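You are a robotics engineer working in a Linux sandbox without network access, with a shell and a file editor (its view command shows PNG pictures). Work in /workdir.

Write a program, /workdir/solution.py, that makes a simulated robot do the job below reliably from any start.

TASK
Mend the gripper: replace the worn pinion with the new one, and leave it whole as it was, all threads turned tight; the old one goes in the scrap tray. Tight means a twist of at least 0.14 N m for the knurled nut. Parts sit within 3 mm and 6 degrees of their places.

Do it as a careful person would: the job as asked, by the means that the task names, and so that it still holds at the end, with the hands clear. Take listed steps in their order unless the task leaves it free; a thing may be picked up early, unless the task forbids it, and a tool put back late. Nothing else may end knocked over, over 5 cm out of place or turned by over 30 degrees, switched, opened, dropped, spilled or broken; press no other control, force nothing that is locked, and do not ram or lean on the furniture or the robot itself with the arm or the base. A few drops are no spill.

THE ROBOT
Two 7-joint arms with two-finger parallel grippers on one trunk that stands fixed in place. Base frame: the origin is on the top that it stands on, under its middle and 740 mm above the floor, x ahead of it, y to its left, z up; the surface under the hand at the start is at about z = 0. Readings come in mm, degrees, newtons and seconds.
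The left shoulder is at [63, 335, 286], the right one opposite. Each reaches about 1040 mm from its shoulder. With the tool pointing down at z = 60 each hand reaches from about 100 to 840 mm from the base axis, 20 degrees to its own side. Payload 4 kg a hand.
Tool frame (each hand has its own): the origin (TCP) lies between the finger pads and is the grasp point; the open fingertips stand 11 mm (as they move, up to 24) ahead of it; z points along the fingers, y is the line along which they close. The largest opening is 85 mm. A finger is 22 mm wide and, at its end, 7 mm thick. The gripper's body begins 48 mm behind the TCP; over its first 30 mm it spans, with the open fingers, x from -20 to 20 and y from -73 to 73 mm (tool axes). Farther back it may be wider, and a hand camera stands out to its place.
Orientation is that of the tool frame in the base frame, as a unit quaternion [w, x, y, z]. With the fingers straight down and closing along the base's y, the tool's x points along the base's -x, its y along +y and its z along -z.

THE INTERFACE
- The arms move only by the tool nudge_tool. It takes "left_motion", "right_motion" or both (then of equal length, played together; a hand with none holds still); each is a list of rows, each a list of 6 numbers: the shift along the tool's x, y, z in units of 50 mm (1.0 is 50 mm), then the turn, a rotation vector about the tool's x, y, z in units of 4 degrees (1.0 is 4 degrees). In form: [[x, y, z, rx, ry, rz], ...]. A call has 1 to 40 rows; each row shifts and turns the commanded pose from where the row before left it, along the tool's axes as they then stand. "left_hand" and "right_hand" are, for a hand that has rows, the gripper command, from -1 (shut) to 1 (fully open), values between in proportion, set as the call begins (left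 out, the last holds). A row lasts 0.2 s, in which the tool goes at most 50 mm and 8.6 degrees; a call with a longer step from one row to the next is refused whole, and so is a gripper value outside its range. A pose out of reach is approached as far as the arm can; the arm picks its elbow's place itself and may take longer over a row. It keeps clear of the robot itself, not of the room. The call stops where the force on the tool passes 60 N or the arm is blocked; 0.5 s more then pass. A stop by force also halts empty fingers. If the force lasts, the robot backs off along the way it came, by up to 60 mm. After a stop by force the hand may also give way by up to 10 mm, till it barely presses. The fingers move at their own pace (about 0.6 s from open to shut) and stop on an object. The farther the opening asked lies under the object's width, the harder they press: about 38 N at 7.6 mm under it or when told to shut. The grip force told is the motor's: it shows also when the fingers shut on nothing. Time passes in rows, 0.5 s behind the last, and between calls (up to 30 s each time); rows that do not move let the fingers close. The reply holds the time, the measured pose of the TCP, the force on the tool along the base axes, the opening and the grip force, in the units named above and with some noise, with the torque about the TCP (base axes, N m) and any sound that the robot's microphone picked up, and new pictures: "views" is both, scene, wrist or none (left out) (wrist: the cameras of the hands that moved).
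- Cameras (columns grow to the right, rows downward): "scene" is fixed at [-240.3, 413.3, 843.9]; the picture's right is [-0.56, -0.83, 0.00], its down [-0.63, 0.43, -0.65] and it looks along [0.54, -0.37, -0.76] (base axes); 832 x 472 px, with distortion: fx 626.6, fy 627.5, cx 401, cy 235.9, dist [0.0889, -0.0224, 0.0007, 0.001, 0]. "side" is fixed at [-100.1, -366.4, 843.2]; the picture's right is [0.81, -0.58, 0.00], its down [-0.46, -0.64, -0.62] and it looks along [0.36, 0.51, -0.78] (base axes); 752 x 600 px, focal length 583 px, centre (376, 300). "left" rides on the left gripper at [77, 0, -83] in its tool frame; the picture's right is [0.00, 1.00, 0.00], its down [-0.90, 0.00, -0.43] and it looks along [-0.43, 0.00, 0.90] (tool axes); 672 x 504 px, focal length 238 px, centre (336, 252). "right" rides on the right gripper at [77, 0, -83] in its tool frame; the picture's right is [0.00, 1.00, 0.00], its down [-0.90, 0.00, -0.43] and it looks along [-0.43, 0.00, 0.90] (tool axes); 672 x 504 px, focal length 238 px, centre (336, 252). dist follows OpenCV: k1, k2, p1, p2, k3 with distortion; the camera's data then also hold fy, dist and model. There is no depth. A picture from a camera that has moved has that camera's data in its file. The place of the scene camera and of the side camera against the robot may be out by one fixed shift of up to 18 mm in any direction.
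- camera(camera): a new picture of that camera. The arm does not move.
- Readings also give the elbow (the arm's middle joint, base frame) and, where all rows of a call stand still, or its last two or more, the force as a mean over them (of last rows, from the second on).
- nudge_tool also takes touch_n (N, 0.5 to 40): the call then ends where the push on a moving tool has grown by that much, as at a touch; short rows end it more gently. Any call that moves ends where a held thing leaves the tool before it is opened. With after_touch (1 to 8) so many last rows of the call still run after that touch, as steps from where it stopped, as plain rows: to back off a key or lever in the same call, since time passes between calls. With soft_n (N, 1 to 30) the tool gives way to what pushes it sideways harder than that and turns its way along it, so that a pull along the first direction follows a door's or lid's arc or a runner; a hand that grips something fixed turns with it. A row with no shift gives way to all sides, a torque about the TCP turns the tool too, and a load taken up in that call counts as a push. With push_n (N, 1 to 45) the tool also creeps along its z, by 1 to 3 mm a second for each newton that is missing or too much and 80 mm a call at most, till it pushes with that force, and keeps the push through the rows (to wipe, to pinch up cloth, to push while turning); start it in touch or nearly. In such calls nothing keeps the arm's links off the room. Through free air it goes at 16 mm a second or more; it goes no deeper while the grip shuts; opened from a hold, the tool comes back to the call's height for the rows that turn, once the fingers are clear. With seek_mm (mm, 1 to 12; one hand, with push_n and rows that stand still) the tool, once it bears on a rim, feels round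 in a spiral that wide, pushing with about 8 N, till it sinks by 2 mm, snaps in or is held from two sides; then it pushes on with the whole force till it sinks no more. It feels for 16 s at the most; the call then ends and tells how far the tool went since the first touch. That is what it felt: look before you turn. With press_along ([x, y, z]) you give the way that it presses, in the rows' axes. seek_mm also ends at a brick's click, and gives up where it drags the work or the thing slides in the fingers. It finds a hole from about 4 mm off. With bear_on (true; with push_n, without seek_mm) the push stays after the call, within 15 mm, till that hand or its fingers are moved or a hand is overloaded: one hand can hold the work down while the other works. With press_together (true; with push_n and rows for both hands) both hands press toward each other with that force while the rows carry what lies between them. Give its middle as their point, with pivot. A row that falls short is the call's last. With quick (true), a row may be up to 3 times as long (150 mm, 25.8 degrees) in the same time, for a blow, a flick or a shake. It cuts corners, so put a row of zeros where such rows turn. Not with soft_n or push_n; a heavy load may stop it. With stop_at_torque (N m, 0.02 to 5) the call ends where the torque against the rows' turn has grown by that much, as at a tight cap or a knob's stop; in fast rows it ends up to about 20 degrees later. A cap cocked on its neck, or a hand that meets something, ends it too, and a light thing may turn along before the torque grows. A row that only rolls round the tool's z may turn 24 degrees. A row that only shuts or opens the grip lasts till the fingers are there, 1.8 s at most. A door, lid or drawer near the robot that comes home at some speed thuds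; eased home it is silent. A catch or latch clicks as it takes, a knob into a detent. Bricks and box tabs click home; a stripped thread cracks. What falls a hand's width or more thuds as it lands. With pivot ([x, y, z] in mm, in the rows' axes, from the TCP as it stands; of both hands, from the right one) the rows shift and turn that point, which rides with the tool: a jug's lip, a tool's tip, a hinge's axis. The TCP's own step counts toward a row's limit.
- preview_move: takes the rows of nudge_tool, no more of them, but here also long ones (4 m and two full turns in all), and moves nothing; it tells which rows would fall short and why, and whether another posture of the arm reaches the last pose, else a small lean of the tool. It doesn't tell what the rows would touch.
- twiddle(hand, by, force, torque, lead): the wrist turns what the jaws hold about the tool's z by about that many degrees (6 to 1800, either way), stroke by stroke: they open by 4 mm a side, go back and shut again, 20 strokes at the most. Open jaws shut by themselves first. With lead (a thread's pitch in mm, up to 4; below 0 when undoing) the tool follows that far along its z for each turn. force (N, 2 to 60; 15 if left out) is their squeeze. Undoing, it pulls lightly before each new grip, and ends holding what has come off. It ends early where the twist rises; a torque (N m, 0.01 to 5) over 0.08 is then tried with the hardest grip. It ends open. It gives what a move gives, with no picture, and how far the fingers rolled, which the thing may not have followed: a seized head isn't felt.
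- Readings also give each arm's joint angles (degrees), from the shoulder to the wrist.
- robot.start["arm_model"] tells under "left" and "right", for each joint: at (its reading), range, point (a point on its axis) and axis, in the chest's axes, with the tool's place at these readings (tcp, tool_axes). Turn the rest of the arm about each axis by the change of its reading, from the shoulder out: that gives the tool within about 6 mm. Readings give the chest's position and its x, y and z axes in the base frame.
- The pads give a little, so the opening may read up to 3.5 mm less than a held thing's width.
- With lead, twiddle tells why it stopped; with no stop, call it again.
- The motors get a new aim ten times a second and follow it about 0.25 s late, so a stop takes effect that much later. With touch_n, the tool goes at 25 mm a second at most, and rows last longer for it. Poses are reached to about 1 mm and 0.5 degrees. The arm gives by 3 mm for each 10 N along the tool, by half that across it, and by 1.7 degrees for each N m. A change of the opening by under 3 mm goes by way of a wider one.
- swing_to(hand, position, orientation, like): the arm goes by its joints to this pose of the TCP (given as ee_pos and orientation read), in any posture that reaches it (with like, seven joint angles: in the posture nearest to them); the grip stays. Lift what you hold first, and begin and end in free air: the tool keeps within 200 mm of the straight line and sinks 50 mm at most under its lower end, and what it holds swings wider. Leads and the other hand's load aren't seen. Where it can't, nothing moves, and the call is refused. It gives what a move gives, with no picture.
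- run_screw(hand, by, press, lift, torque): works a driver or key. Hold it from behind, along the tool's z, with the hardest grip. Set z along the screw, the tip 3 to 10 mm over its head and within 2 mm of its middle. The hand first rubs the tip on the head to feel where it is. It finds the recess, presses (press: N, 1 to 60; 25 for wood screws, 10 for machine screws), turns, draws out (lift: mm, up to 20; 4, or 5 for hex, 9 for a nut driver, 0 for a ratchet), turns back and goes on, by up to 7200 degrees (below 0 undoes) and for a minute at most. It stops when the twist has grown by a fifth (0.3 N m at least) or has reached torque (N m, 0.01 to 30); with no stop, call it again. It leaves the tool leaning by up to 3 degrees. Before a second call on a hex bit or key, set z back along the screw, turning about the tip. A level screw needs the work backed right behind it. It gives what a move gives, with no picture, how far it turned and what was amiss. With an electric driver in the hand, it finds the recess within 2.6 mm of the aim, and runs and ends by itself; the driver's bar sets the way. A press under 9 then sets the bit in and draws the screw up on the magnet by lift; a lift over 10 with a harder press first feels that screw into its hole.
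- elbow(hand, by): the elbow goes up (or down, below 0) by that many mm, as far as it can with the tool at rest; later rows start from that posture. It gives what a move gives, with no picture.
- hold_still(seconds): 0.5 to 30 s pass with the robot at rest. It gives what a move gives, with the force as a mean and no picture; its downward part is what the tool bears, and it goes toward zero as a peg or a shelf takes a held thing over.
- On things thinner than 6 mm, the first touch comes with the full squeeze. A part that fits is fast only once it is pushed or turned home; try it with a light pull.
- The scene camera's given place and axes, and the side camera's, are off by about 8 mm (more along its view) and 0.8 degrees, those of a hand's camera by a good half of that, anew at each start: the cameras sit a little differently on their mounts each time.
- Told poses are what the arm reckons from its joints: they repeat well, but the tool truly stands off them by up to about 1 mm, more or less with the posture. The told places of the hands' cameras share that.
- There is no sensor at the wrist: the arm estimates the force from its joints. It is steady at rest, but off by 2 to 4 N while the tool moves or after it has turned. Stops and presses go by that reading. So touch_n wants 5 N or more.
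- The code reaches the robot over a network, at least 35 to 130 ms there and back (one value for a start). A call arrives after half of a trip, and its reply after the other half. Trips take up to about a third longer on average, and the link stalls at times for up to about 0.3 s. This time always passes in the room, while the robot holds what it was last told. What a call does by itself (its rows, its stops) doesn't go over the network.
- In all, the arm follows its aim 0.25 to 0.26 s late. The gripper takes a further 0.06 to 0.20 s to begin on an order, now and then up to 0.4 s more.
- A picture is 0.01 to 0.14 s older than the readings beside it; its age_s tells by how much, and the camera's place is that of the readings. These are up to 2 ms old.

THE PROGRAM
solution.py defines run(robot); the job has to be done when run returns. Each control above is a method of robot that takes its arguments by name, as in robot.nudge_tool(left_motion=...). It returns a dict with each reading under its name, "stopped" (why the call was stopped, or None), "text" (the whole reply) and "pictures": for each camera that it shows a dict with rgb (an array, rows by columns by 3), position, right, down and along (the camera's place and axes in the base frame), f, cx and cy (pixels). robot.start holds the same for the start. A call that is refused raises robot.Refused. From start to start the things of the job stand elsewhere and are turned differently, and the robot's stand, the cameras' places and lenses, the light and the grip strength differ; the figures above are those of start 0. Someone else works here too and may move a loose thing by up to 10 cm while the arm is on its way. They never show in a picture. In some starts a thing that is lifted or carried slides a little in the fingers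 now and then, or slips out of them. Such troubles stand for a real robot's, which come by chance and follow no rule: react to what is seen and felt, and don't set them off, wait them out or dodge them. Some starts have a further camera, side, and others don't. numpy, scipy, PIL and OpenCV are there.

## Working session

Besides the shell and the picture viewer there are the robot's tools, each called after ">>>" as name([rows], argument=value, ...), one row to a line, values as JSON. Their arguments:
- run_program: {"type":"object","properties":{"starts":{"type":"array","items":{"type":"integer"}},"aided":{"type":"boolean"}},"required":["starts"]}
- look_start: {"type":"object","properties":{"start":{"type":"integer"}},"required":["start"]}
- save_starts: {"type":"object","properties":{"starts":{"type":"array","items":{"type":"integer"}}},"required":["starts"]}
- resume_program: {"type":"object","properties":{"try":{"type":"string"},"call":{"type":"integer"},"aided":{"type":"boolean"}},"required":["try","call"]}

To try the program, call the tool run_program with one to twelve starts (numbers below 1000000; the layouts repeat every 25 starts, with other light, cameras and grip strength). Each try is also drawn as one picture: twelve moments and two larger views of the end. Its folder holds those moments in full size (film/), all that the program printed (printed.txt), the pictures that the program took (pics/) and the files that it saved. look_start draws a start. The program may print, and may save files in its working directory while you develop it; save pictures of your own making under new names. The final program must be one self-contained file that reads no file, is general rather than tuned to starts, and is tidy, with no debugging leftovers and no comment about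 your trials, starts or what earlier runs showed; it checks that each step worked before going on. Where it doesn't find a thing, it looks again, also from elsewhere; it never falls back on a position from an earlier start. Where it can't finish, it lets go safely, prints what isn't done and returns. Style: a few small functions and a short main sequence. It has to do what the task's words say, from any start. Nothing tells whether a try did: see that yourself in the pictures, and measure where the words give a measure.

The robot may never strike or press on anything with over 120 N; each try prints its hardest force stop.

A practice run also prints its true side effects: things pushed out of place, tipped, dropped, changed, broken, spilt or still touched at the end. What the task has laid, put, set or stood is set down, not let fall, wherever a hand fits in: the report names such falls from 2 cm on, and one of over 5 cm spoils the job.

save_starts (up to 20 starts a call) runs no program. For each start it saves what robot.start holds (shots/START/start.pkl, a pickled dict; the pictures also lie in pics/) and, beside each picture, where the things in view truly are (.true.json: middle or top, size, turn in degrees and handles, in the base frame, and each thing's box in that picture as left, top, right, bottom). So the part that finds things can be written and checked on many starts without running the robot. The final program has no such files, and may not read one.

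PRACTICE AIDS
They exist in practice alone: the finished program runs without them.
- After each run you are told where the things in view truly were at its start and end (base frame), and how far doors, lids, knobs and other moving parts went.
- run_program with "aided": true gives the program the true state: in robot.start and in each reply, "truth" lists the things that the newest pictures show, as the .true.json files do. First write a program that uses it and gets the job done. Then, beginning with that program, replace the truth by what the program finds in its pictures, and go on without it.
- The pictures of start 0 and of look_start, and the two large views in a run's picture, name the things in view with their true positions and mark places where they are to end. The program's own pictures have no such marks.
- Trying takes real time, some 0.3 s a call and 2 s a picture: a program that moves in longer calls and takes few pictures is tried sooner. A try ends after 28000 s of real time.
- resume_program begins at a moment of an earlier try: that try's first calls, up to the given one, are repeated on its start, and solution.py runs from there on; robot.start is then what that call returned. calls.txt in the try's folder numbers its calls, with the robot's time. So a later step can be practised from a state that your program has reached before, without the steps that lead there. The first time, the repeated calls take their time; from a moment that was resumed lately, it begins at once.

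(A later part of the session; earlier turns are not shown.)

```bash
cd /workdir; cat src/a_base.py src/b_vision.py
```

```text
"""Mend the bench gripper: swap its worn pinion for the new one and screw it together again.

Lengths are in mm and angles in degrees, in the robot's base frame.
"""
import contextlib
import itertools
import math
from dataclasses import dataclass, field

import cv2
import numpy as np
from scipy import ndimage, optimize
from scipy.spatial.transform import Rotation

UP = np.array([0.0, 0.0, 1.0])
STILL = [0.0] * 6
YAWS = np.arange(0, 360, 15.0)


class Trouble(Exception):
    """The job cannot go on."""


class Mishap(Trouble):
    """A step did not work, but can be tried again."""


# ---------------------------------------------------------------- geometry

def turn(rotvec):
    return Rotation.from_rotvec(rotvec, degrees=True).as_matrix()


def heading(yaw):
    return np.array([np.cos(np.radians(yaw)), np.sin(np.radians(yaw)), 0.0])


def bearing_of(vector):
    return np.degrees(np.arctan2(vector[1], vector[0]))


def angle_between(a, b):
    return np.degrees(np.arctan2(np.linalg.norm(np.cross(a, b), axis=-1), np.sum(a * b, axis=-1)))


def wrap(angle, period=360.0):
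    return (angle + period / 2) % period - period / 2


def at_height(point, z):
    return np.array([point[0], point[1], z], float)


def apart(a, b):
    """Distance as seen from above."""
    return np.linalg.norm(np.asarray(a)[..., :2] - np.asarray(b)[..., :2], axis=-1)


# ---------------------------------------------------------------- pictures

STRAY = 0.3
MAT_RGB = np.array([62.0, 98.0, 78.0])
COLOURS = {  # hue, its spread, range of saturation, least value
    "mat": (145, 40, (0.17, 0.7), 15),
    "blue": (216, 20, (0.55, 1.0), 30),
    "red": (5, 14, (0.4, 1.0), 50),
    "gold": (44, 16, (0.45, 1.0), 45),
    "brown": (25, 20, (0.35, 1.0), 15),
    "grey": (0, 180, (0.0, 0.17), 50),
}


def sample(image, pixels, interpolation=cv2.INTER_LINEAR):
    """The image's values at pixels that are given as complex numbers: column + row * 1j."""
    pixels = np.atleast_2d(pixels).astype(np.complex64)
    return cv2.remap(np.asarray(image, np.float32), pixels.real.copy(), pixels.imag.copy(), interpolation)


def blurred(image, sigma):
    return cv2.GaussianBlur(np.asarray(image, np.float32), (0, 0), sigma)


class View:
    """A hand camera's picture, its colours balanced on the green mat."""

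    def __init__(self, picture, mount, gap):
        self.picture, self.mount = picture, mount
        self.rgb = picture["rgb"].astype(np.float32)
        rows, columns = np.indices(self.rgb.shape[:2])
        below, aside = rows - picture["cy"], abs(columns - picture["cx"]) - gap
        self.own = (below > 190) | ((below > 15) & (aside > -15) & (aside < 35 + 1.6 * below))  # the hand itself
        mat = self.coloured("mat")
        if mat.mean() > 0.02:
            self.rgb *= np.float32(MAT_RGB / np.median(self.rgb[mat], axis=0))

    def camera(self):
        """Place and axes of the camera, corrected for how it sits on its mount."""
        told = np.column_stack([self.picture[name] for name in ("right", "down", "along")])
        return self.picture["position"] + told @ self.mount[:3], told @ turn(self.mount[3:])

    def project(self, points):
        place, axes = self.camera()
        x, y, depth = np.moveaxis((points - place) @ axes, -1, 0)
        return (x + 1j * y) * self.picture["f"] / np.maximum(depth, 1e-3) + self.picture["cx"] + 1j * self.picture["cy"]

    def scale_at(self, point):
        """Pixels to the millimetre."""
        return self.picture["f"] / np.linalg.norm(point - self.camera()[0])

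    def sample(self, image, points):
        return sample(image, self.project(points))

    def coloured(self, colour):
        hue, saturation, value = cv2.split(cv2.cvtColor(blurred(self.rgb, 0.8), cv2.COLOR_RGB2HSV))
        middle, spread, (palest, richest), darkest = COLOURS[colour]
        shade = (saturation >= palest) & (saturation <= richest) & (value > darkest)
        return (abs(wrap(hue - middle)) <= spread) & shade

    def things(self, colours):
        """Where anything but the hand shows one of these colours."""
        return np.any([self.coloured(colour) for colour in colours], axis=0) & ~self.own

    def shows(self, colours, point):
        return self.sample(blurred(self.things(colours), 12 * self.scale_at(point)), point).item() > 0.04


class Edges:
    """The edges that a view shows round a point, as doubled directions of length near 1 where they are clear."""

    def __init__(self, view, point, radius, blurs, colours):
        half = int(1.5 * radius * view.scale_at(point)) + 12
        self.view, self.corner = view, np.round(view.project(point)) - half * (1 + 1j)
        steps = np.arange(4 * half) / 2 + 0.25
        window = self.corner + steps + 1j * steps[:, None]
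        image = blurred(sample(np.log(view.rgb + 20), window, cv2.INTER_CUBIC), 1.2)
        slope = cv2.Sobel(image, -1, 1, 0, scale=0.25) + 1j * cv2.Sobel(image, -1, 0, 1, scale=0.25)
        edges = (slope ** 2).sum(axis=2)
        edges /= cv2.dilate(abs(edges), np.ones((7, 7))) + 0.05 ** 2
        edges = np.dstack([edges.real, edges.imag])
        near = np.clip(4 * blurred(sample(view.things(colours) | view.own, window), 4), 0, 1) if colours else np.ones(window.shape)
        self.fields = {blur: np.dstack([blurred(edges * near[..., None], max(2 * blur, 0.1)) * math.hypot(1, blur / 0.7), near])
                       for blur in blurs}

    def match(self, points, tangents, blur):
        """For each model point, how well the picture shows an edge along its tangent (-1 to 1)."""
        pixels = self.view.project(points)
        way = (self.view.project(points + 0.1 * tangents) - pixels) ** 2
        seen = sample(self.fields[blur], 2 * (pixels - self.corner) - (0.5 + 0.5j))
        return -(seen[..., 0] * way.real + seen[..., 1] * way.imag) / (abs(way) + 1e-12) + STRAY * (seen[..., 2] - 1)


def blob_among(spots, views, colours, radius):
    """The spot that all views show best as a blob of these colours, and its strength: 1.3 for a lone full one."""
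    strengths = []
    for view in views:
        mask, sigma = view.things(colours), radius * view.scale_at(spots.mean(axis=0))
        strengths.append(view.sample(blurred(mask, 0.5 * sigma) - blurred(mask, 1.5 * sigma), spots)[0])
    strength = np.mean(strengths, axis=0) + np.min(strengths, axis=0)
    note("blob", spots[strength.argmax()], strength.max())
    return spots[strength.argmax()], strength.max()


# ---------------------------------------------------------------- shapes and their poses

@dataclass
class Fit:
    place: np.ndarray
    axes: np.ndarray
    match: float = 0.0  # share of the shape's edges that the pictures show

    def carry(self, points):
        """From the shape's own frame to the one that it is placed in."""
        return self.place + points @ self.axes.T

    @property
    def tilt(self):
        return angle_between(self.axes[:, 2], UP)

    @property
    def yaw(self):
        return bearing_of(self.axes[:, 0])


def outline(radius, x0, x1, z):
    """Points and tangents round a circle that is drawn out from x0 to x1."""
    angles = np.linspace(0, 2 * np.pi, 4 * round(radius), endpoint=False) + 0.01
    points = [(radius * np.cos(a) + (x1 if np.cos(a) > 0 else x0), radius * np.sin(a), z) for a in angles]
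    tangents = [(-np.sin(a), np.cos(a), 0) for a in angles]
    flanks = [(x, y, z) for x in np.arange(x0 + 1, x1, 2.0) for y in (-radius, radius)]
    return np.array(points + flanks), np.array(tangents + [(1, 0, 0)] * len(flanks))


class Shape:
    """A solid with its origin in the middle of its top face."""

    def __init__(self, prisms, rims):
        self.prisms = prisms  # radius, x from, x to, z from, z to
        self.rims = [outline(*rim) for rim in rims]  # the edges that pictures show well when it stands upright
        self.ends = [outline(r, x0, x1, z) for r, x0, x1, *heights in prisms for z in heights]
        self.hull = np.vstack([points[::3] for points, _ in self.ends or self.rims])

    def holds(self, points):
        x, y, z = np.moveaxis(points, -1, 0)
        inside = np.zeros(x.shape, bool)
        for r, x0, x1, z0, z1 in self.prisms:
            inside |= (np.hypot(x - np.clip(x, x0, x1), y) < r - 0.1) & (z > z0 + 0.1) & (z < z1 - 0.1)
        return inside

    def edges(self, fit, eye):
        """Points and tangents, in the shape's own frame, of the edges that show from the eye in this pose."""
        eye, lines = (eye - fit.place) @ fit.axes, self.rims
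        if fit.tilt > 30:
            aside = heading(bearing_of(eye) + 90)
            sides = np.array([side * r * aside + z * UP for r, x0, x1, z0, z1 in self.prisms if x0 == x1
                              for side in (-1, 1) for z in np.arange(z0 + 0.5, z1, 0.6)])
            lines = lines + self.ends + [(sides, np.tile(UP, (len(sides), 1)))]
        points, tangents = (np.vstack(part) for part in zip(*lines))
        rays = (eye - points) / np.linalg.norm(eye - points, axis=1, keepdims=True)
        shown = ~self.holds(points + rays * np.geomspace(1, 50, 16)[:, None, None]).any(axis=0)
        return points[shown], tangents[shown]


def fit_shape(shape, views, guesses, shift, twist=(0, 0, 0), blurs=(1.5, 0), batches=6, colours=()):
    """The pose near one of the guesses, within these shifts and twists, at which the shape's edges show best."""
    radius = np.linalg.norm(shape.hull, axis=1).max() + max(shift)
    pictures = [Edges(view, guesses[0].place, radius, blurs, colours) for view in views]
    random, ranges = np.random.default_rng(0), np.array([*shift, *twist], float)

    def search(guess):
        edges = [shape.edges(guess, view.camera()[0]) for view in views]
        steps = random.uniform(-1, 1, (batches, 400, 6)) * ranges
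        for blur, spread in zip(np.repeat(blurs, 3), np.geomspace(0.12, 0.012, 3 * len(blurs))):
            matches = np.concatenate([matches_at(guess, batch, edges, blur) for batch in steps])
            best = steps.reshape(-1, 6)[np.argsort(-matches)[:20]]
            steps = (np.repeat(best, 20, axis=0) + random.normal(0, spread, (400, 6)) * ranges)[None]
        return Fit(guess.place + best[0, :3], turn(best[0, 3:]) @ guess.axes, matches.max())

    def matches_at(guess, steps, edges, blur):
        places, axes = guess.place + steps[:, None, :3], (turn(steps[:, 3:]) @ guess.axes).mT
        return np.hstack([picture.match(places + points @ axes, tangents @ axes, blur)
                          for picture, (points, tangents) in zip(pictures, edges)]).mean(axis=1)

    return max(map(search, guesses), key=lambda fit: fit.match)
```

```bash
cd /workdir; cat src/c_motion.py src/d_parts.py
```

```text
# ---------------------------------------------------------------- hands
# A pose is (x, y, z, yaw, pitch, roll). With all angles at 0 the fingers point down and close
# along y, and the camera stands toward -x. A positive pitch leans the wrist away from the camera.

FINGERTIP = 23.0  # ahead of the TCP
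CAMERA = np.array([77.0, 0.0, -83.0])  # in the tool frame
WRIST = 309.5  # behind the TCP
REACH = (258.0, 712.0)  # of the wrist from the shoulder
ROLL_RANGE = 125.0  # of the last joint, to either side


def pose_at(point, yaw, pitch=0.0):
    return np.array([*point, yaw, pitch, 0.0], float)


def raised(pose, by):
    return pose + [0, 0, by, 0, 0, 0]


def tool_axes(poses):
    return Rotation.from_euler("ZYX", np.asarray(poses)[..., 3:], degrees=True).as_matrix() * [-1, 1, -1]


def rows_between(a, b, step=35.0, spin=8.0):
    """Rows of nudge_tool for a straight move from pose a to pose b."""
    change = b - a
    if np.allclose(np.delete(change, 3), 0) and np.allclose(a[4:], 0):
        spin = max(spin, 23.0)
    count = int(np.ceil(max(np.linalg.norm(change[:3]) / step, np.abs(change[3:]).sum() / spin, 1)))
    poses = a + np.outer(np.arange(count + 1) / count, change)
    axes = tool_axes(poses)
    shifts = np.einsum("nij,ni->nj", axes[:-1], np.diff(np.round(poses[:, :3] - a[:3], 1), axis=0))
    turns = Rotation.from_matrix(axes[:-1].mT @ axes[1:]).as_rotvec(degrees=True)
    return np.hstack([shifts / 50, turns / 4]).tolist()


class Hand:
    """One arm with its gripper and camera. `aim` is the commanded pose."""

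    def __init__(self, robot, side):
        self.robot, self.side, self.reply = robot, side, robot.start
        self.outward = 1 if side == "left" else -1
        chest = np.array(robot.start["chest position"])
        self.base, self.shoulder = chest + np.array(robot.start["arm_model"][side]["point"][:2])
        self.mount = np.zeros(6)
        self.calibrated = False
        self.aim = self.pose()

    def read(self, name):
        return np.array(self.reply[f"{self.side}_{name}"])

    def pose(self):
        axes = Rotation.from_quat(np.roll(self.read("orientation"), -1)).as_matrix() * [-1, 1, -1]
        return self.unwound(np.r_[self.read("ee_pos"), Rotation.from_matrix(axes).as_euler("ZYX", degrees=True)])

    def easy_yaw(self, point):
        """The yaw at which the last joint is in the middle of its range."""
        return bearing_of(np.asarray(point)[:3] - self.base) - 180

    def unwound(self, pose):
        easy = self.easy_yaw(pose)
        return np.r_[pose[:3], easy + wrap(pose[3] - easy), pose[4:]]

    def within_reach(self, pose):
        stretch = np.linalg.norm(pose[:3] - WRIST * tool_axes(pose)[:, 2] - self.shoulder)
        return REACH[0] < stretch < REACH[1] and abs(wrap(pose[3] - self.easy_yaw(pose))) <= ROLL_RANGE

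    def can_follow(self, path):
        rows = [row for a, b in itertools.pairwise([self.aim, *path]) if not np.allclose(a, b)
                for row in rows_between(a, b, 400, 60)] or [STILL]
        return "fall short" not in self.robot.preview_move(**{f"{self.side}_motion": rows})["text"]

    def play(self, rows, gap=None, **options):
        """Run the rows; returns why they were stopped, or None."""
        if gap is not None:
            options[f"{self.side}_hand"] = float(np.clip(gap / 42.5 - 1, -1, 1))
        self.reply = self.robot.nudge_tool(**{f"{self.side}_motion": rows}, **options)
        stopped = self.reply["stopped"]
        if stopped:
            self.aim = self.pose()
        if stopped and "left the tool" in stopped:
            raise Mishap("it slipped out of the fingers")
        return stopped

    def move(self, path, gap=None, step=35.0):
        """Go through free air along these poses, pausing where the way up or down meets the way across."""
        rows, upright = [], None
        for a, b in itertools.pairwise([self.aim, *path]):
            if not np.allclose(a, b):
                if rows and upright != (apart(a, b) < 1):
                    rows.append(STILL)
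                rows += rows_between(a, b, step)
                upright = apart(a, b) < 1
        rows.append(STILL)
        stopped = any(self.play(rows[first:first + 40], gap) for first in range(0, len(rows), 40))
        error = np.abs(self.pose() - path[-1])
        if stopped or error[:3].max() > 5 or error[3:].max() > 4:
            self.aim = self.pose()
            raise Mishap(f"the {self.side} hand did not get where it was sent")
        self.aim = path[-1]

    def settle(self):
        """Make up for what the arm falls short of its aim."""
        if np.abs(self.pose() - self.aim).max() > 0.35:
            self.play(rows_between(self.pose(), self.aim) + [STILL])

    def feel_to(self, z, step=2.0, force=6.0):
        """Move straight up or down to z, or till the hand meets something; returns the height reached."""
        goal = raised(self.aim, z - self.aim[2])
        stopped = self.play(rows_between(self.aim, goal, max(step, abs(z - self.aim[2]) / 39)), touch_n=force)
        reached = self.read("ee_pos")[2]
        self.aim = raised(goal, reached - z) if stopped else goal
        return reached

    def set_gap(self, gap):
        self.play([STILL], gap)
        return float(self.read("finger_gap"))

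    def look(self):
        return View(self.robot.camera(camera=self.side)["pictures"][self.side], self.mount, self.read("finger_gap"))

    def raise_elbow(self):
        """The elbow wanders round the line from shoulder to wrist; bring it back to the top."""
        line = self.aim[:3] - WRIST * tool_axes(self.aim)[:, 2] - self.shoulder
        arm, top = (np.cross(line, np.cross(vector, line)) / (line @ line) for vector in (self.read("elbow") - self.shoulder, UP))
        top *= np.linalg.norm(arm) / np.linalg.norm(top)
        if angle_between(arm, top) > 20 + 0.3 * abs(self.aim[3] - self.easy_yaw(self.aim)):
            self.reply = self.robot.elbow(hand=self.side, by=float(top[2] - arm[2]))

    def is_flipped(self):
        """Whether a lean has bent the wrist through to its other side, where it cannot roll as planned."""
        twist, bend = self.read("joint angles")[4:6]
        return abs(twist) > 100 or bend < 0

    def swing_home(self):
        """From whatever posture, go high up to the arm's own side with the elbow up and the wrist unwound."""
        self.move([raised(self.aim, max(0, 350 - self.aim[2]))])
        home = self.home()
        azimuth = -self.outward * (home[3] + 180)
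        quaternion = np.roll(Rotation.from_matrix(tool_axes(home)).as_quat(), 1)
        self.reply = self.robot.swing_to(hand=self.side, position=home[:3].tolist(), orientation=quaternion.tolist(),
                                         like=[float(azimuth), 0, 0, 95, 0, 85, 0])
        self.aim = self.pose() if self.reply["stopped"] else home

    def home(self):
        point = at_height(self.base + [270, 130 * self.outward, 0], 360)
        return pose_at(point, self.easy_yaw(point))


# ---------------------------------------------------------------- the parts

@dataclass
class Kind:
    shape: Shape
    colours: tuple
    hold: float  # how far the fingertips reach down over it
    seat: float  # height of its top when fitted
    lead: float  # how far it slides on to get there
    rests: tuple  # the tilts at which it can lie on a flat surface
    period: float = 0.0  # turn after which it fits again; 0 if it is round

    @property
    def width(self):
        return 2 * self.shape.prisms[0][0]

    @property
    def height(self):
        return -self.shape.hull[:, 2].min()

    @property
    def radius(self):
        return max(apart(self.shape.hull, [0, 0]).max(), 14.0)

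    @property
    def area(self):
        return max(np.pi * r * r + 2 * r * (x1 - x0) for r, x0, x1, *_ in self.shape.prisms)


STUD = 37.0  # from the axle
SLANT = 60.0  # of the hand against the housing, at which the fingers pass between the studs and the jaws
THREAD = 6.0  # turns, of 1 mm each, from tight till a nut is free
STROKE = 220.0  # how far the wrist turns a nut with one grip
TIGHTENING = 0.27  # N m; 0.14 counts as tight
NUT_SHAPE = Shape([(10.9, 0, 0, -12, 0), (6.9, 0, 0, -30, -12)], [(10.6, 0, 0, 0)])
BRIDGE_RIMS = [(14.8, 0, 0, -1), (17, -30, 30, -12), (17, -30, 30, -18), (3.6, -STUD, -STUD, -12), (3.6, STUD, STUD, -12)]
BRIDGE_SHAPE = Shape([(14.8, 0, 0, -12, -1), (17, -30, 30, -18, -12)], BRIDGE_RIMS)
BEARING_SHAPE = Shape([(11, 0, 0, -7, 0)], [(radius, 0, 0, z) for radius in (5.4, 8.7, 10.8) for z in (0, -7)])
PINION_SHAPE = Shape([(7.9, 0, 0, -12, -0.8), (13.5, 0, 0, -22, -12)],
                     [(7.9, 0, 0, -0.8), (3.6, 0, 0, -0.8), (3.6, 0, 0, -22)])
LID_SHAPE = Shape(BRIDGE_SHAPE.prisms + [(10.6, x, x, 6, 18) for x in (-STUD, STUD)],  # the bridge with its nuts
                  BRIDGE_RIMS[:2] + [(10.6, x, x, 18) for x in (-STUD, STUD)])
NUT = Kind(NUT_SHAPE, ("grey",), hold=15, seat=88, lead=10, rests=(0, 78, 90, 180))
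BRIDGE = Kind(BRIDGE_SHAPE, ("blue",), hold=9.5, seat=70, lead=15, rests=(0, 90, 101), period=180)
BEARING = Kind(BEARING_SHAPE, ("red", "grey"), hold=5.5, seat=55, lead=8, rests=(0, 90))
NEW_PINION = Kind(PINION_SHAPE, ("gold",), hold=9, seat=48, lead=30, rests=(0, 90, 116, 180), period=30)
WORN_PINION = Kind(PINION_SHAPE, ("brown",), hold=9, seat=48, lead=30, rests=NEW_PINION.rests)
HOUSING_BLOCKS = [  # half length along the studs, half length along the racks, least distance from the axle, top
    (54, 84, 0, 8), (14, 78, 0, 20), (46, 56, 0, 24), (29, 56, 0, 36),  # foot plate, clamps, body, racks
    (44, 7, 30, 52), (4, 4, 0, 56), (40, 3, 34, 68), (8, 48, 36, 78)]  # posts, axle, studs, jaws


@dataclass
class Piece:
    name: str
    kind: Kind
    stud: int = 0  # which stud it goes on; 0 for the axle
    fit: Fit = None  # where it was last known to be
    seated: bool = False
    misses: list = field(default_factory=list)  # grasps that did not get it

    @property
    def hull(self):
        return self.fit.carry(self.kind.shape.hull)

    @property
    def middle(self):
        return self.fit.carry(-UP * self.kind.height / 2)

    def handles(self):
        """Ways to grip it, each a width, the points to be covered and yaws: across its uppermost part, or end to end."""
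        kind, fit = self.kind, self.fit
        sine, cosine, way = np.sin(np.radians(fit.tilt)), np.cos(np.radians(fit.tilt)), bearing_of(fit.axes[:, 2])
        radius, _, _, *ends = max(kind.shape.prisms, key=lambda prism: sine * prism[0] + max(cosine * z for z in prism[3:]))
        yaws = YAWS
        if sine > 0.17:
            yaws = way + np.array([0, 30, 150, 180, 210, 330])
        elif kind.period:
            yaws = np.unique([fit.yaw + (slant + np.arange(0, 360, kind.period)) % 360 for slant in (-SLANT, SLANT)])
        across = 2 * radius, fit.carry(np.outer(np.linspace(*ends, 7), UP)), yaws
        return [across, (kind.height, self.middle[None], way + np.array([90, 270]))][:1 + (sine > 0.8)]


def tumbled(kind, middle, axes, tilts):
    """Poses, tilted every way, in which a piece may lie with its middle at this point."""
    turns = [axes @ turn(tilt * heading(way)) for tilt in tilts
             for way in np.linspace(0, 360, max(1, 2 * round(8 * np.sin(np.radians(tilt)))), endpoint=False)]
    return [Fit(middle + turned[:, 2] * kind.height / 2, turned) for turned in turns]


def tooth_yaw(views, place):
    """The direction of one of the twelve teeth of an upright new pinion."""
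    angles = np.arange(0, 360, 2.5)
    ring = place - 12 * UP + np.array([[r * heading(a) for a in angles] for r in (10.5, 11.5, 12.5)])
    gold = sum(view.sample(view.rgb[..., 0] - view.rgb[..., 2], ring).sum(axis=0) for view in views)
    return np.angle(gold @ np.exp(12j * np.radians(angles)), deg=True) / 12


# ---------------------------------------------------------------- the bench from above

class Ground:
    """A map of where the mat lies bare, and of how high the things on it may be."""
    CELL, CORNER, CELLS = 2.0, np.array([-160.0, -560.0]), (390, 620)
    CLUTTER, TALL, FAR = 32.0, 275.0, 440.0

    def __init__(self):
        self.points = np.dstack([np.indices(self.CELLS).transpose(1, 2, 0) * self.CELL + self.CORNER, np.zeros(self.CELLS)])
        self.bare = np.zeros(self.CELLS, bool)

    def learn(self, view):
        pixels, eye = view.project(self.points), view.camera()[0]
        plain = (apart(self.points, eye) < 0.3 * eye[2]) & (pixels.imag > 2) & (pixels.imag < 170)
        mat = ndimage.binary_opening(view.things(["mat"]))
        self.bare = (sample(mat, pixels) > 0.5) | (self.bare & ~plain)

    def cell(self, points):
        index = np.clip(np.round((np.asarray(points)[..., :2] - self.CORNER) / self.CELL), 0, np.array(self.CELLS) - 1)
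        return tuple(np.moveaxis(index.astype(int), -1, 0))

    def bare_round(self, point, radius):
        """The share of a circle round the point that runs over bare mat."""
        return self.bare[self.cell(point + radius * np.array([heading(yaw) for yaw in YAWS]))].mean()

    def off_limits(self):
        """Wide stretches without mat: the leaflet, what lies beyond the mat and what has not been seen."""
        covered = cv2.morphologyEx(np.uint8(~self.bare), cv2.MORPH_CLOSE, np.ones((5, 5)))
        wide = cv2.morphologyEx(covered, cv2.MORPH_OPEN, np.ones((81, 81)))
        wide = cv2.dilate(wide, np.ones((35, 35))) & cv2.morphologyEx(covered, cv2.MORPH_OPEN, np.ones((21, 21)))
        return (wide > 0) | (self.points[..., 0] > self.FAR)

    def heights(self):
        """What is off limits ahead is taken to slope up as the leaflet does, and to end in a wall."""
        rows, off_limits = np.arange(self.CELLS[0])[:, None], self.off_limits()
        depth = (rows - np.maximum.accumulate(np.where(off_limits & (self.points[..., 0] > 0), 0, rows))) * self.CELL
        depth = ndimage.maximum_filter(depth, (1, 25)) * off_limits
        covered = cv2.morphologyEx(np.uint8(~self.bare), cv2.MORPH_OPEN, np.ones((3, 3)))
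        heights = np.maximum(np.minimum(2.5 * depth, self.TALL), covered * self.CLUTTER)
        heights[self.points[..., 0] > self.FAR + 110] = 900
        return heights

    def patches(self, view, colour, z, area):
        """Patches of a colour at this height, each with the doubt that it is a thing of this area alone on the mat."""
        mask = view.sample(view.things([colour]), self.points + z * UP) > 0.5
        labels, _ = ndimage.label(ndimage.binary_closing(mask, iterations=2))
        misfits = np.abs(np.log(np.bincount(labels.ravel()) * self.CELL ** 2 / area))
        off_limits, found = self.off_limits(), []
        for label in np.flatnonzero(misfits[1:] < 1.8) + 1:
            points = self.points[labels == label]
            middle = points.mean(axis=0)
            if not off_limits[self.cell(middle)]:
                doubt = 100 * (1 - self.bare_round(middle, apart(points, middle).max() + 14) + max(0, misfits[label] - 0.6))
                along = np.linalg.svd(points - middle, full_matrices=False)[2][0]
                found.append((doubt, Fit(at_height(middle, z), turn(UP * bearing_of(along)))))
        return found


def hand_points(gap):
    """Points on the outside of the two fingers, and of the rest of the hand, in the tool frame."""
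    fingers = [(x, side * (gap / 2 + out), z) for side in (-1, 1) for x in np.linspace(-11, 11, 5)
               for out, z in ((0, FINGERTIP), (8, FINGERTIP), (16, 0))]
    knuckles = [(x, y * min(gap / 2 + 20 + 0.45 * back, 73), -back) for back in (20, 35, 50, 62)
                for x in np.array([-1, 1]) * min(0.5 * back + 2, 22) for y in (-1, -0.65, -0.3, 0.3, 0.65, 1)]
    body = [45 * heading(angle) - back * UP for angle in range(0, 360, 30) for back in (75, 92, 110, 130, 160, 200, 250, 310)]
    camera = [(x, y, -65) for x in (55, 78, 102) for y in (-30, -10, 10, 30)]
    return np.array(fingers, float), np.array(knuckles + body + camera, float)
```

```bash
cd /workdir; cat src/e_bench.py
```

```text
# ---------------------------------------------------------------- getting about

PITCHES = (0, -10, 10, -20, 20, -30, 30, 40, 50, 58)
PITCH_RANGE = (-32.0, 60.0)  # beyond it, the camera or the hand's body comes too near the mat
STEADY = 11.0  # the tilt from which a piece still settles upright
PLAY = 11.0  # how much wider than a loose piece the fingers open
LOOK_GAP = 70.0
TRUNK_FOOT = 110.0
LOOKOUTS = [  # hand, x, y, turn of the wrist, pitch
    ("right", 300, -170, 0, 0), ("right", 250, 30, 0, 0), ("right", 230, 230, 0, 20), ("right", 220, -100, -80, 0),
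    ("right", 200, 130, 0, -15), ("right", 350, 100, 0, 0), ("right", 330, -300, 0, 0),
    ("left", 330, 440, 0, 0), ("left", 300, 200, 0, 0), ("left", 180, 60, 0, 0)]


class Bench:
    """The two hands, and what is known of the things in front of them."""

    def __init__(self, robot):
        self.robot = robot
        self.hands = {side: Hand(robot, side) for side in ("right", "left")}
        self.hand = self.hands["right"]
        self.ground = Ground()
        self.views = []  # the last few pictures
        self.housing = None  # its x runs through the studs, its y along the racks
        self.pieces = []
        self.load = None  # the piece in the hand
        self.grip = None  # its pose in the tool frame
        self.width = 0.0  # and its width between the fingers

    def look(self):
        self.views = self.views[-3:] + [self.hand.look()]
        return self.views[-1]

    def look_out(self, side, x, y, roll, pitch):
        """Add a picture from high up to the map; returns it in a list that is empty if the hand cannot get there."""
        self.use(self.hands[side])
        if not self.travel(pose_at((x, y, 325), self.hand.easy_yaw((x, y, 0)) + roll, pitch), LOOK_GAP):
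            return []
        self.ground.learn(self.look())
        return self.views[-1:]

    def relief(self):
        """How high the housing and the trunk's foot with its bracket stand on each cell of the map."""
        points, heights = self.ground.points, np.zeros(Ground.CELLS)
        if self.housing is not None:
            x, y, _ = np.abs((points - self.housing.place) @ self.housing.axes).transpose(2, 0, 1)
            for half_x, half_y, inner, top in HOUSING_BLOCKS:
                heights[(x < half_x) & (y < half_y) & (np.hypot(x, y) >= inner)] = top
        heights[(apart(points, [0, 0]) < 54) | ((points[..., 0] < 78) & (abs(points[..., 1]) < 36))] = TRUNK_FOOT
        return heights

    def heights(self, without=None):
        """How high anything may stand on each cell of the map."""
        points, heights, relief = self.ground.points, self.ground.heights(), self.relief()
        if without is not None and without.fit is not None:
            heights[(apart(points, without.middle) < without.kind.radius + 14) & (heights <= Ground.CLUTTER)] = 0
        heights = np.where(relief > 0, relief, heights)
        for piece in self.pieces:
            if piece.fit is not None and piece is not without and piece is not self.load:
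                under = apart(points, piece.middle) < piece.kind.radius
                heights[under] = np.maximum(heights[under], piece.hull[:, 2].max())
        return ndimage.maximum_filter(heights, 3)

    def overlaps(self, poses, gap, heights):
        """For each pose, how far the fingers with their load, and the rest of the hand, dip into what is there."""
        fingers, rest = hand_points(gap)
        if self.load:
            fingers = np.vstack([fingers, self.grip.carry(self.load.kind.shape.hull)])
        places = [poses[:, None, :3] + points @ tool_axes(poses).mT for points in (fingers, rest)]
        return [heights[self.ground.cell(points)] - points[..., 2] for points in places]

    def path_over(self, stops, gap, heights):
        """Poses along straight legs through the stops, each raised above what stands on or near the way."""
        legs = []
        for a, b in itertools.pairwise(stops):
            count = np.clip(np.ceil(max(apart(a, b) / 34, np.abs(b - a)[3:].sum() / 15.8)), 1, 32 // (len(stops) - 1))
            legs.append(np.linspace(a, b, 3 * int(count), endpoint=False))
        poses = np.vstack([*legs, stops[-1]])
        needed = poses[:, 2] + np.hstack(self.overlaps(poses, gap, heights)).max(axis=1) + 12
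        z = np.maximum(poses[:, 2], ndimage.maximum_filter1d(needed, 9))
        poses[:, 2] = np.minimum(np.maximum.accumulate(z), np.maximum.accumulate(z[::-1])[::-1])
        return [*poses[::3], stops[-1]]

    def travel(self, goal, gap=None, hover=0.0):
        """Go over whatever is in the way to `hover` above the goal; False if the arm cannot."""
        hand, heights = self.hand, np.maximum(self.heights(), Ground.CLUTTER - 6)
        if hand.is_flipped() and not self.load:
            hand.swing_home()
        goal = hand.unwound(goal)
        end = raised(goal, hover)
        middle = (hand.aim + end) / 2
        detours = [[], [(260, np.clip(middle[1], -120, 180), middle[2])], [(230, 50, 250)]]
        paths = [self.path_over([hand.aim, *(pose_at(point, hand.easy_yaw(point)) for point in detour), end],
                                gap or hand.read("finger_gap"), heights) for detour in detours]
        for path in sorted(paths, key=lambda path: np.abs(np.diff([hand.aim, *path], axis=0)).sum()):
            if hand.can_follow(path + [goal]):
                hand.move(path, gap)
                hand.raise_elbow()
                if hover:
                    hand.settle()
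                return True
        return False

    def ranked(self, hand, poses, gap, costs=0.0, target=None):
        """Those of the poses that the hand can take, the easiest first."""
        heights, poses = self.heights(without=target), np.array(poses).reshape(-1, 6)
        for other in self.hands.values():
            heights[apart(self.ground.points, other.base) < 54] = 400
        fingers, rest = self.overlaps(poses, gap, heights)
        strains = [0.02 * abs(wrap(pose[3] - hand.easy_yaw(pose))) + 0.5 * abs(pose[4]) for pose in poses]
        costs = costs + np.maximum(fingers, 0).mean(axis=1) + 0.1 * np.maximum(rest.max(axis=1) + 40, 0) + strains
        clear = (fingers.max(axis=1) <= Ground.CLUTTER + 1) & (rest.max(axis=1) < -5)
        return [poses[index] for index in np.argsort(costs) if clear[index] and hand.within_reach(poses[index])]

    def reach(self, poses, gap=None, hover=0.0, **preferences):
        """Bring the hand to `hover` above the easiest of these poses; returns that pose, or None."""
        poses = self.ranked(self.hand, poses, gap or self.hand.read("finger_gap"), **preferences)
        for index in np.unique(np.geomspace(1, len(poses), 24).astype(int)) - 1 if poses else ():
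            if self.travel(poses[index], gap, hover):
                return self.hand.unwound(poses[index])
        return None

    def hands_for(self, point):
        """The hands in the order in which they suit for taking something there; the right one is preferred."""
        poses = np.array([pose_at(at_height(point, max(point[2], 45)), yaw, pitch) for yaw in YAWS for pitch in PITCHES])
        poses[:, :3] -= FINGERTIP * tool_axes(poses)[:, :, 2]
        leans = {hand: min([abs(pose[4]) for pose in self.ranked(hand, poses, 30)], default=99) for hand in self.hands.values()}
        return sorted(leans, key=lambda hand: leans[hand] - 15 * (hand.side == "right") - 10 * (hand is self.hand))

    def use(self, hand):
        """Work with this hand from now on; the other one gets out of its way."""
        if hand is not self.hand:
            if not self.travel(self.hand.home()):
                raise Trouble("an arm cannot get out of the other one's way")
            self.hand = hand
            if not hand.calibrated and all(piece.seated for piece in self.pieces if piece.kind is NUT):
                calibrate(self, self.housing)


# ---------------------------------------------------------------- finding things

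def survey(bench):
    """Bring both arms into a known posture, map the bench and measure where the housing stands."""
    waiting = [bench.hands["left"], bench.hands["right"]]
    for hand in waiting * 2:
        with contextlib.suppress(bench.robot.Refused):
            if hand in waiting:
                hand.swing_home()
                waiting.remove(hand)
    if waiting:
        raise Trouble("the arms cannot be brought into their working posture")
    views = []
    for lookout in [lookout for lookout in LOOKOUTS if lookout[0] == "right"]:
        views += bench.look_out(*lookout)
        guesses = [(doubt + 0.3 * apart(guess.place, view.camera()[0]), guess) for view in views if len(views) >= 3
                   for doubt, guess in bench.ground.patches(view, "blue", BRIDGE.seat - 8, BRIDGE.area)]
        for _, guess in sorted(guesses, key=lambda pair: pair[0])[:2]:
            bench.housing = calibrate(bench, guess)
            if bench.housing:
                bench.ground, bench.views = Ground(), views
                for view in views:
                    bench.ground.learn(view)
                return
    raise Trouble("the gripper to be mended was not found")


def calibrate(bench, guess):
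    """Look at the bridge and its nuts from all round, to learn how the camera sits; returns the housing's pose or None."""
    hand, sightings = bench.hand, []
    marks = np.array([(-STUD, 0, 18), (STUD, 0, 18), (0, 0, -1)])
    rings = [Shape([], [(radius, 0, 0, 0)]) for radius in (10.6, 10.6, 14.8)]
    lid = Fit(at_height(guess.place, BRIDGE.seat), guess.axes)
    for back, aside, z, roll in [(20, 0, 240, 0), (40, 45, 175, 55), (0, 0, 135, 110), (50, -25, 135, 45),
                                 (0, 0, 135, -10), (30, -45, 175, -60), (0, 0, 135, -110), (40, 0, 135, -70)]:
        yaw = hand.easy_yaw(lid.place) + roll
        pose = pose_at(at_height(lid.place, z) + turn(UP * yaw) @ [back, aside, 0], yaw)
        if not hand.within_reach(pose) or not bench.travel(pose, 85):
            continue
        view = hand.look()
        seen = fit_shape(LID_SHAPE, [view], [lid], (20, 20, 15), (0, 0, 7), blurs=(4, 1.5, 0))
        note("lid", seen.place, seen.yaw, seen.match)
        if seen.match > 0.25:
            fits = [fit_shape(ring, [view], [Fit(mark, np.eye(3))], (1.5, 1.5, 0), blurs=(0,), batches=1)
                    for ring, mark in zip(rings, seen.carry(marks))]
            sightings.append((view, view.project(np.array([fit.place for fit in fits]))))
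            lid = Fit(at_height(seen.place, BRIDGE.seat), seen.axes) if len(sightings) == 1 else lid
        elif not sightings:
            break

    def errors(unknown):
        hand.mount[:] = unknown[:6]
        points = Fit(at_height(unknown[6:8], BRIDGE.seat), turn(UP * unknown[8])).carry(marks)
        misses = np.concatenate([view.project(points) - pixels for view, pixels in sightings])
        return np.r_[misses.real, misses.imag, unknown[:3] / 20, unknown[3:6] / 2]

    if len(sightings) >= 4:
        best = optimize.least_squares(errors, np.r_[np.zeros(6), lid.place[:2], lid.yaw], loss="soft_l1", f_scale=0.5).x
        note("calibration", best, np.median(np.abs(errors(best))), np.abs(errors(best)).max())
        if np.median(np.abs(errors(best))) < 0.7:
            hand.calibrated = True
            return Fit(at_height(best[6:8], 0), turn(UP * best[8]))
    hand.mount[:] = 0
    return None


def look_at(bench, point, views):
    """Add a close picture of the point to these views, from a side that differs from theirs."""
    offsets = np.array([(0, 0, 55), (55, 0, 70), (30, 70, 70), (30, -70, 70)])  # of the point in the tool frame
    poses = np.array([pose_at(point, yaw, pitch) for _ in offsets for yaw in YAWS for pitch in (0, -15, 15, 30)])
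    axes, offsets, heights = tool_axes(poses), np.repeat(offsets, len(poses) // len(offsets), axis=0), bench.heights()
    poses[:, :3] -= np.einsum("nij,nj->ni", axes, offsets)
    poses[:, 2] += np.clip(bench.overlaps(poses, LOOK_GAP, heights)[0].max(axis=1) + 14, 0, 80)
    rays = poses[:, :3] + axes @ CAMERA - point
    sight = point + np.linspace(0.2, 1, 17)[:, None, None] * rays
    hidden = (ndimage.maximum_filter(heights, 7)[bench.ground.cell(sight)] > np.maximum(sight[..., 2], Ground.CLUTTER)).any(axis=0)
    costs = 25 * hidden + 0.04 * apart(offsets, [0, 0]) + 0.3 * np.maximum(angle_between(rays, UP) - 32, 0)
    for view in views:
        costs += 0.4 * np.maximum(48 - angle_between(rays, view.camera()[0] - point), 0)
    if bench.reach(poses, LOOK_GAP, costs=costs) is not None:
        views.append(bench.look())


def fit_fallen(kind, views, middle, axes):
    """The pose of a piece that lies flat in one of its ways or, if that fits clearly better, leans on something."""
    fits = []
    for tilts, lean in ((kind.rests, 0), (np.arange(0, max(45, *kind.rests) + 1, 22.5), 13)):
        fit = fit_shape(kind.shape, views, tumbled(kind, middle, axes, tilts), (7, 7, 8), (lean, lean, 13), (3, 1.5), 2, kind.colours)
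        fits.append(fit_shape(kind.shape, views, [fit], (2, 2, 2), (0.6 * lean, 0.6 * lean, 5), (1.5, 1), 2, kind.colours))
        note("fallen", fits[-1].place, fits[-1].axes[:, 2], fits[-1].match)
    fit = fits[int(fits[1].match > fits[0].match + 0.03)]
    return fit if fit.tilt > 7 else Fit(fit.place, turn(UP * fit.yaw), fit.match)


def measure(bench, piece, guess, views):
    """Look closely at a place, adding the pictures to these views; returns the pose of the piece there, or None."""
    kind, upright = piece.kind, turn(UP * guess.yaw)
    twist = (0, 0, 12 * (kind is BRIDGE))
    bench.use(bench.hands_for(guess.place)[0])
    for _ in range(2):
        look_at(bench, guess.place, views)
    if len(views) < 2:
        return None
    fit = fit_shape(kind.shape, views, [guess], (9, 9, 9), twist)
    note("upright", piece.name, fit.place, fit.tilt, fit.match)
    if fit.match > 0.38 and fit.tilt < 1:
        return fit
    for _ in range(2):
        if sum(view.shows(kind.colours, guess.place) for view in views) == 1:  # something hides it from one side
            look_at(bench, guess.place, views)
    views[:] = [view for view in views if view.shows(kind.colours, guess.place)]
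    spots = at_height(guess.place, 0) + np.mgrid[-30:31:2.5, -30:31:2.5, 3:100:2.5].reshape(3, -1).T
    spots = spots[spots[:, 2] < bench.heights(without=piece)[bench.ground.cell(spots)] + kind.height + 8]
    blob, strength = blob_among(spots, views, kind.colours, kind.radius) if len(views) >= 2 else (None, 0)
    if strength < 0.25:
        return None
    fit = fit_shape(kind.shape, views, [Fit(blob + UP * kind.height / 2, upright)], (7, 7, 15), twist, batches=10)
    if fit.match > 0.38:
        return fit
    look_at(bench, blob, views)
    fit = fit_fallen(kind, views, blob, upright)
    credit = 0.09 * bench.ground.bare_round(blob, kind.radius + 14) ** 2 + 0.35 * np.clip(strength - 0.75, 0, 0.35)
    return fit if fit.match + credit > 0.32 else None


def guesses_for(bench, piece):
    """Places where the piece may be: where it last was, then where its colour shows from ever more lookouts."""
    kind, last, found = piece.kind, piece.fit, []
    near = (last or bench.housing).place
    lookouts = sorted(LOOKOUTS, key=lambda lookout: apart(lookout[1:3], near) + 400 * (lookout[0] == "left"))
    others = [other.middle for other in bench.pieces if other is not piece and other.fit is not None]
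    tried = [near] if last else []
    if last:
        yield last
    for patience, lookout in zip(itertools.count(125, 5), [None, *lookouts, "again"]):
        if lookout == "again":
            patience, tried = 250, []
        for view in bench.views if lookout in (None, "again") else bench.look_out(*lookout):
            found += [(doubt + (min(apart(patch.place, near), 200) * 0.4 if last else 0), patch) for colour in kind.colours
                      for doubt, patch in bench.ground.patches(view, colour, 0.7 * kind.height, kind.area)]
        heights = bench.heights(without=piece)
        for doubt, patch in sorted(found, key=lambda pair: pair[0]):
            new = all(apart(patch.place, place) > 18 for place in tried + others)
            if doubt < patience and new and heights[bench.ground.cell(patch.place)] < TRUNK_FOOT:
                note("guess", piece.name, patch.place, doubt)
                tried.append(patch.place)
                yield Fit(at_height(patch.place, kind.height), patch.axes)


def locate(bench, piece):
    """Find a piece and measure its pose."""
    twins = [other for other in bench.pieces if other is not piece and other.kind.shape is piece.kind.shape and other.fit]
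    for guess in itertools.islice(guesses_for(bench, piece), 16):
        views = []
        fit = measure(bench, piece, guess, views)
        note("locate", piece.name, guess.place, (fit or guess).place, (fit or guess).yaw, (fit or guess).tilt, fit and fit.match, truth_of(bench, piece, fit or guess))
        if fit and all(apart(fit.place, twin.fit.place) > 12 for twin in twins):
            if piece.kind is NEW_PINION and fit.tilt < 1:
                fit.axes = turn(UP * tooth_yaw(views, fit.place))
            piece.fit = fit
            bottom = piece.hull[:, 2].min()
            fit.place[2] -= bottom if abs(bottom) < 2 else 0  # it lies on the mat
            return
    raise Trouble(f"the {piece.name} was not found")


def seen_at(bench, piece, fit, within):
    """Whether a new picture shows the piece upright within so many millimetres of this pose."""
    seen = fit_shape(piece.kind.shape, [bench.look()], [fit], (within + 2, within + 2, 0), (0, 0, 3), batches=2)
    note("seen_at", piece.name, fit.place, seen.place - fit.place, seen.match, truth_of(bench, piece, fit))
    return seen.match > 0.25 and apart(seen.place, fit.place) < within


def find_tray(bench):
    area = 130 * 100
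    for lookout in sorted(LOOKOUTS, key=lambda lookout: (lookout[0] == "left", lookout[2] > 0, -lookout[2])):
        for view in bench.look_out(*lookout):
            for doubt, patch in sorted(bench.ground.patches(view, "red", 8, area), key=lambda pair: pair[0]):
                note("tray", patch.place, doubt)
                if doubt < 60:
                    return patch.place
    raise Trouble("the scrap tray was not found")
```

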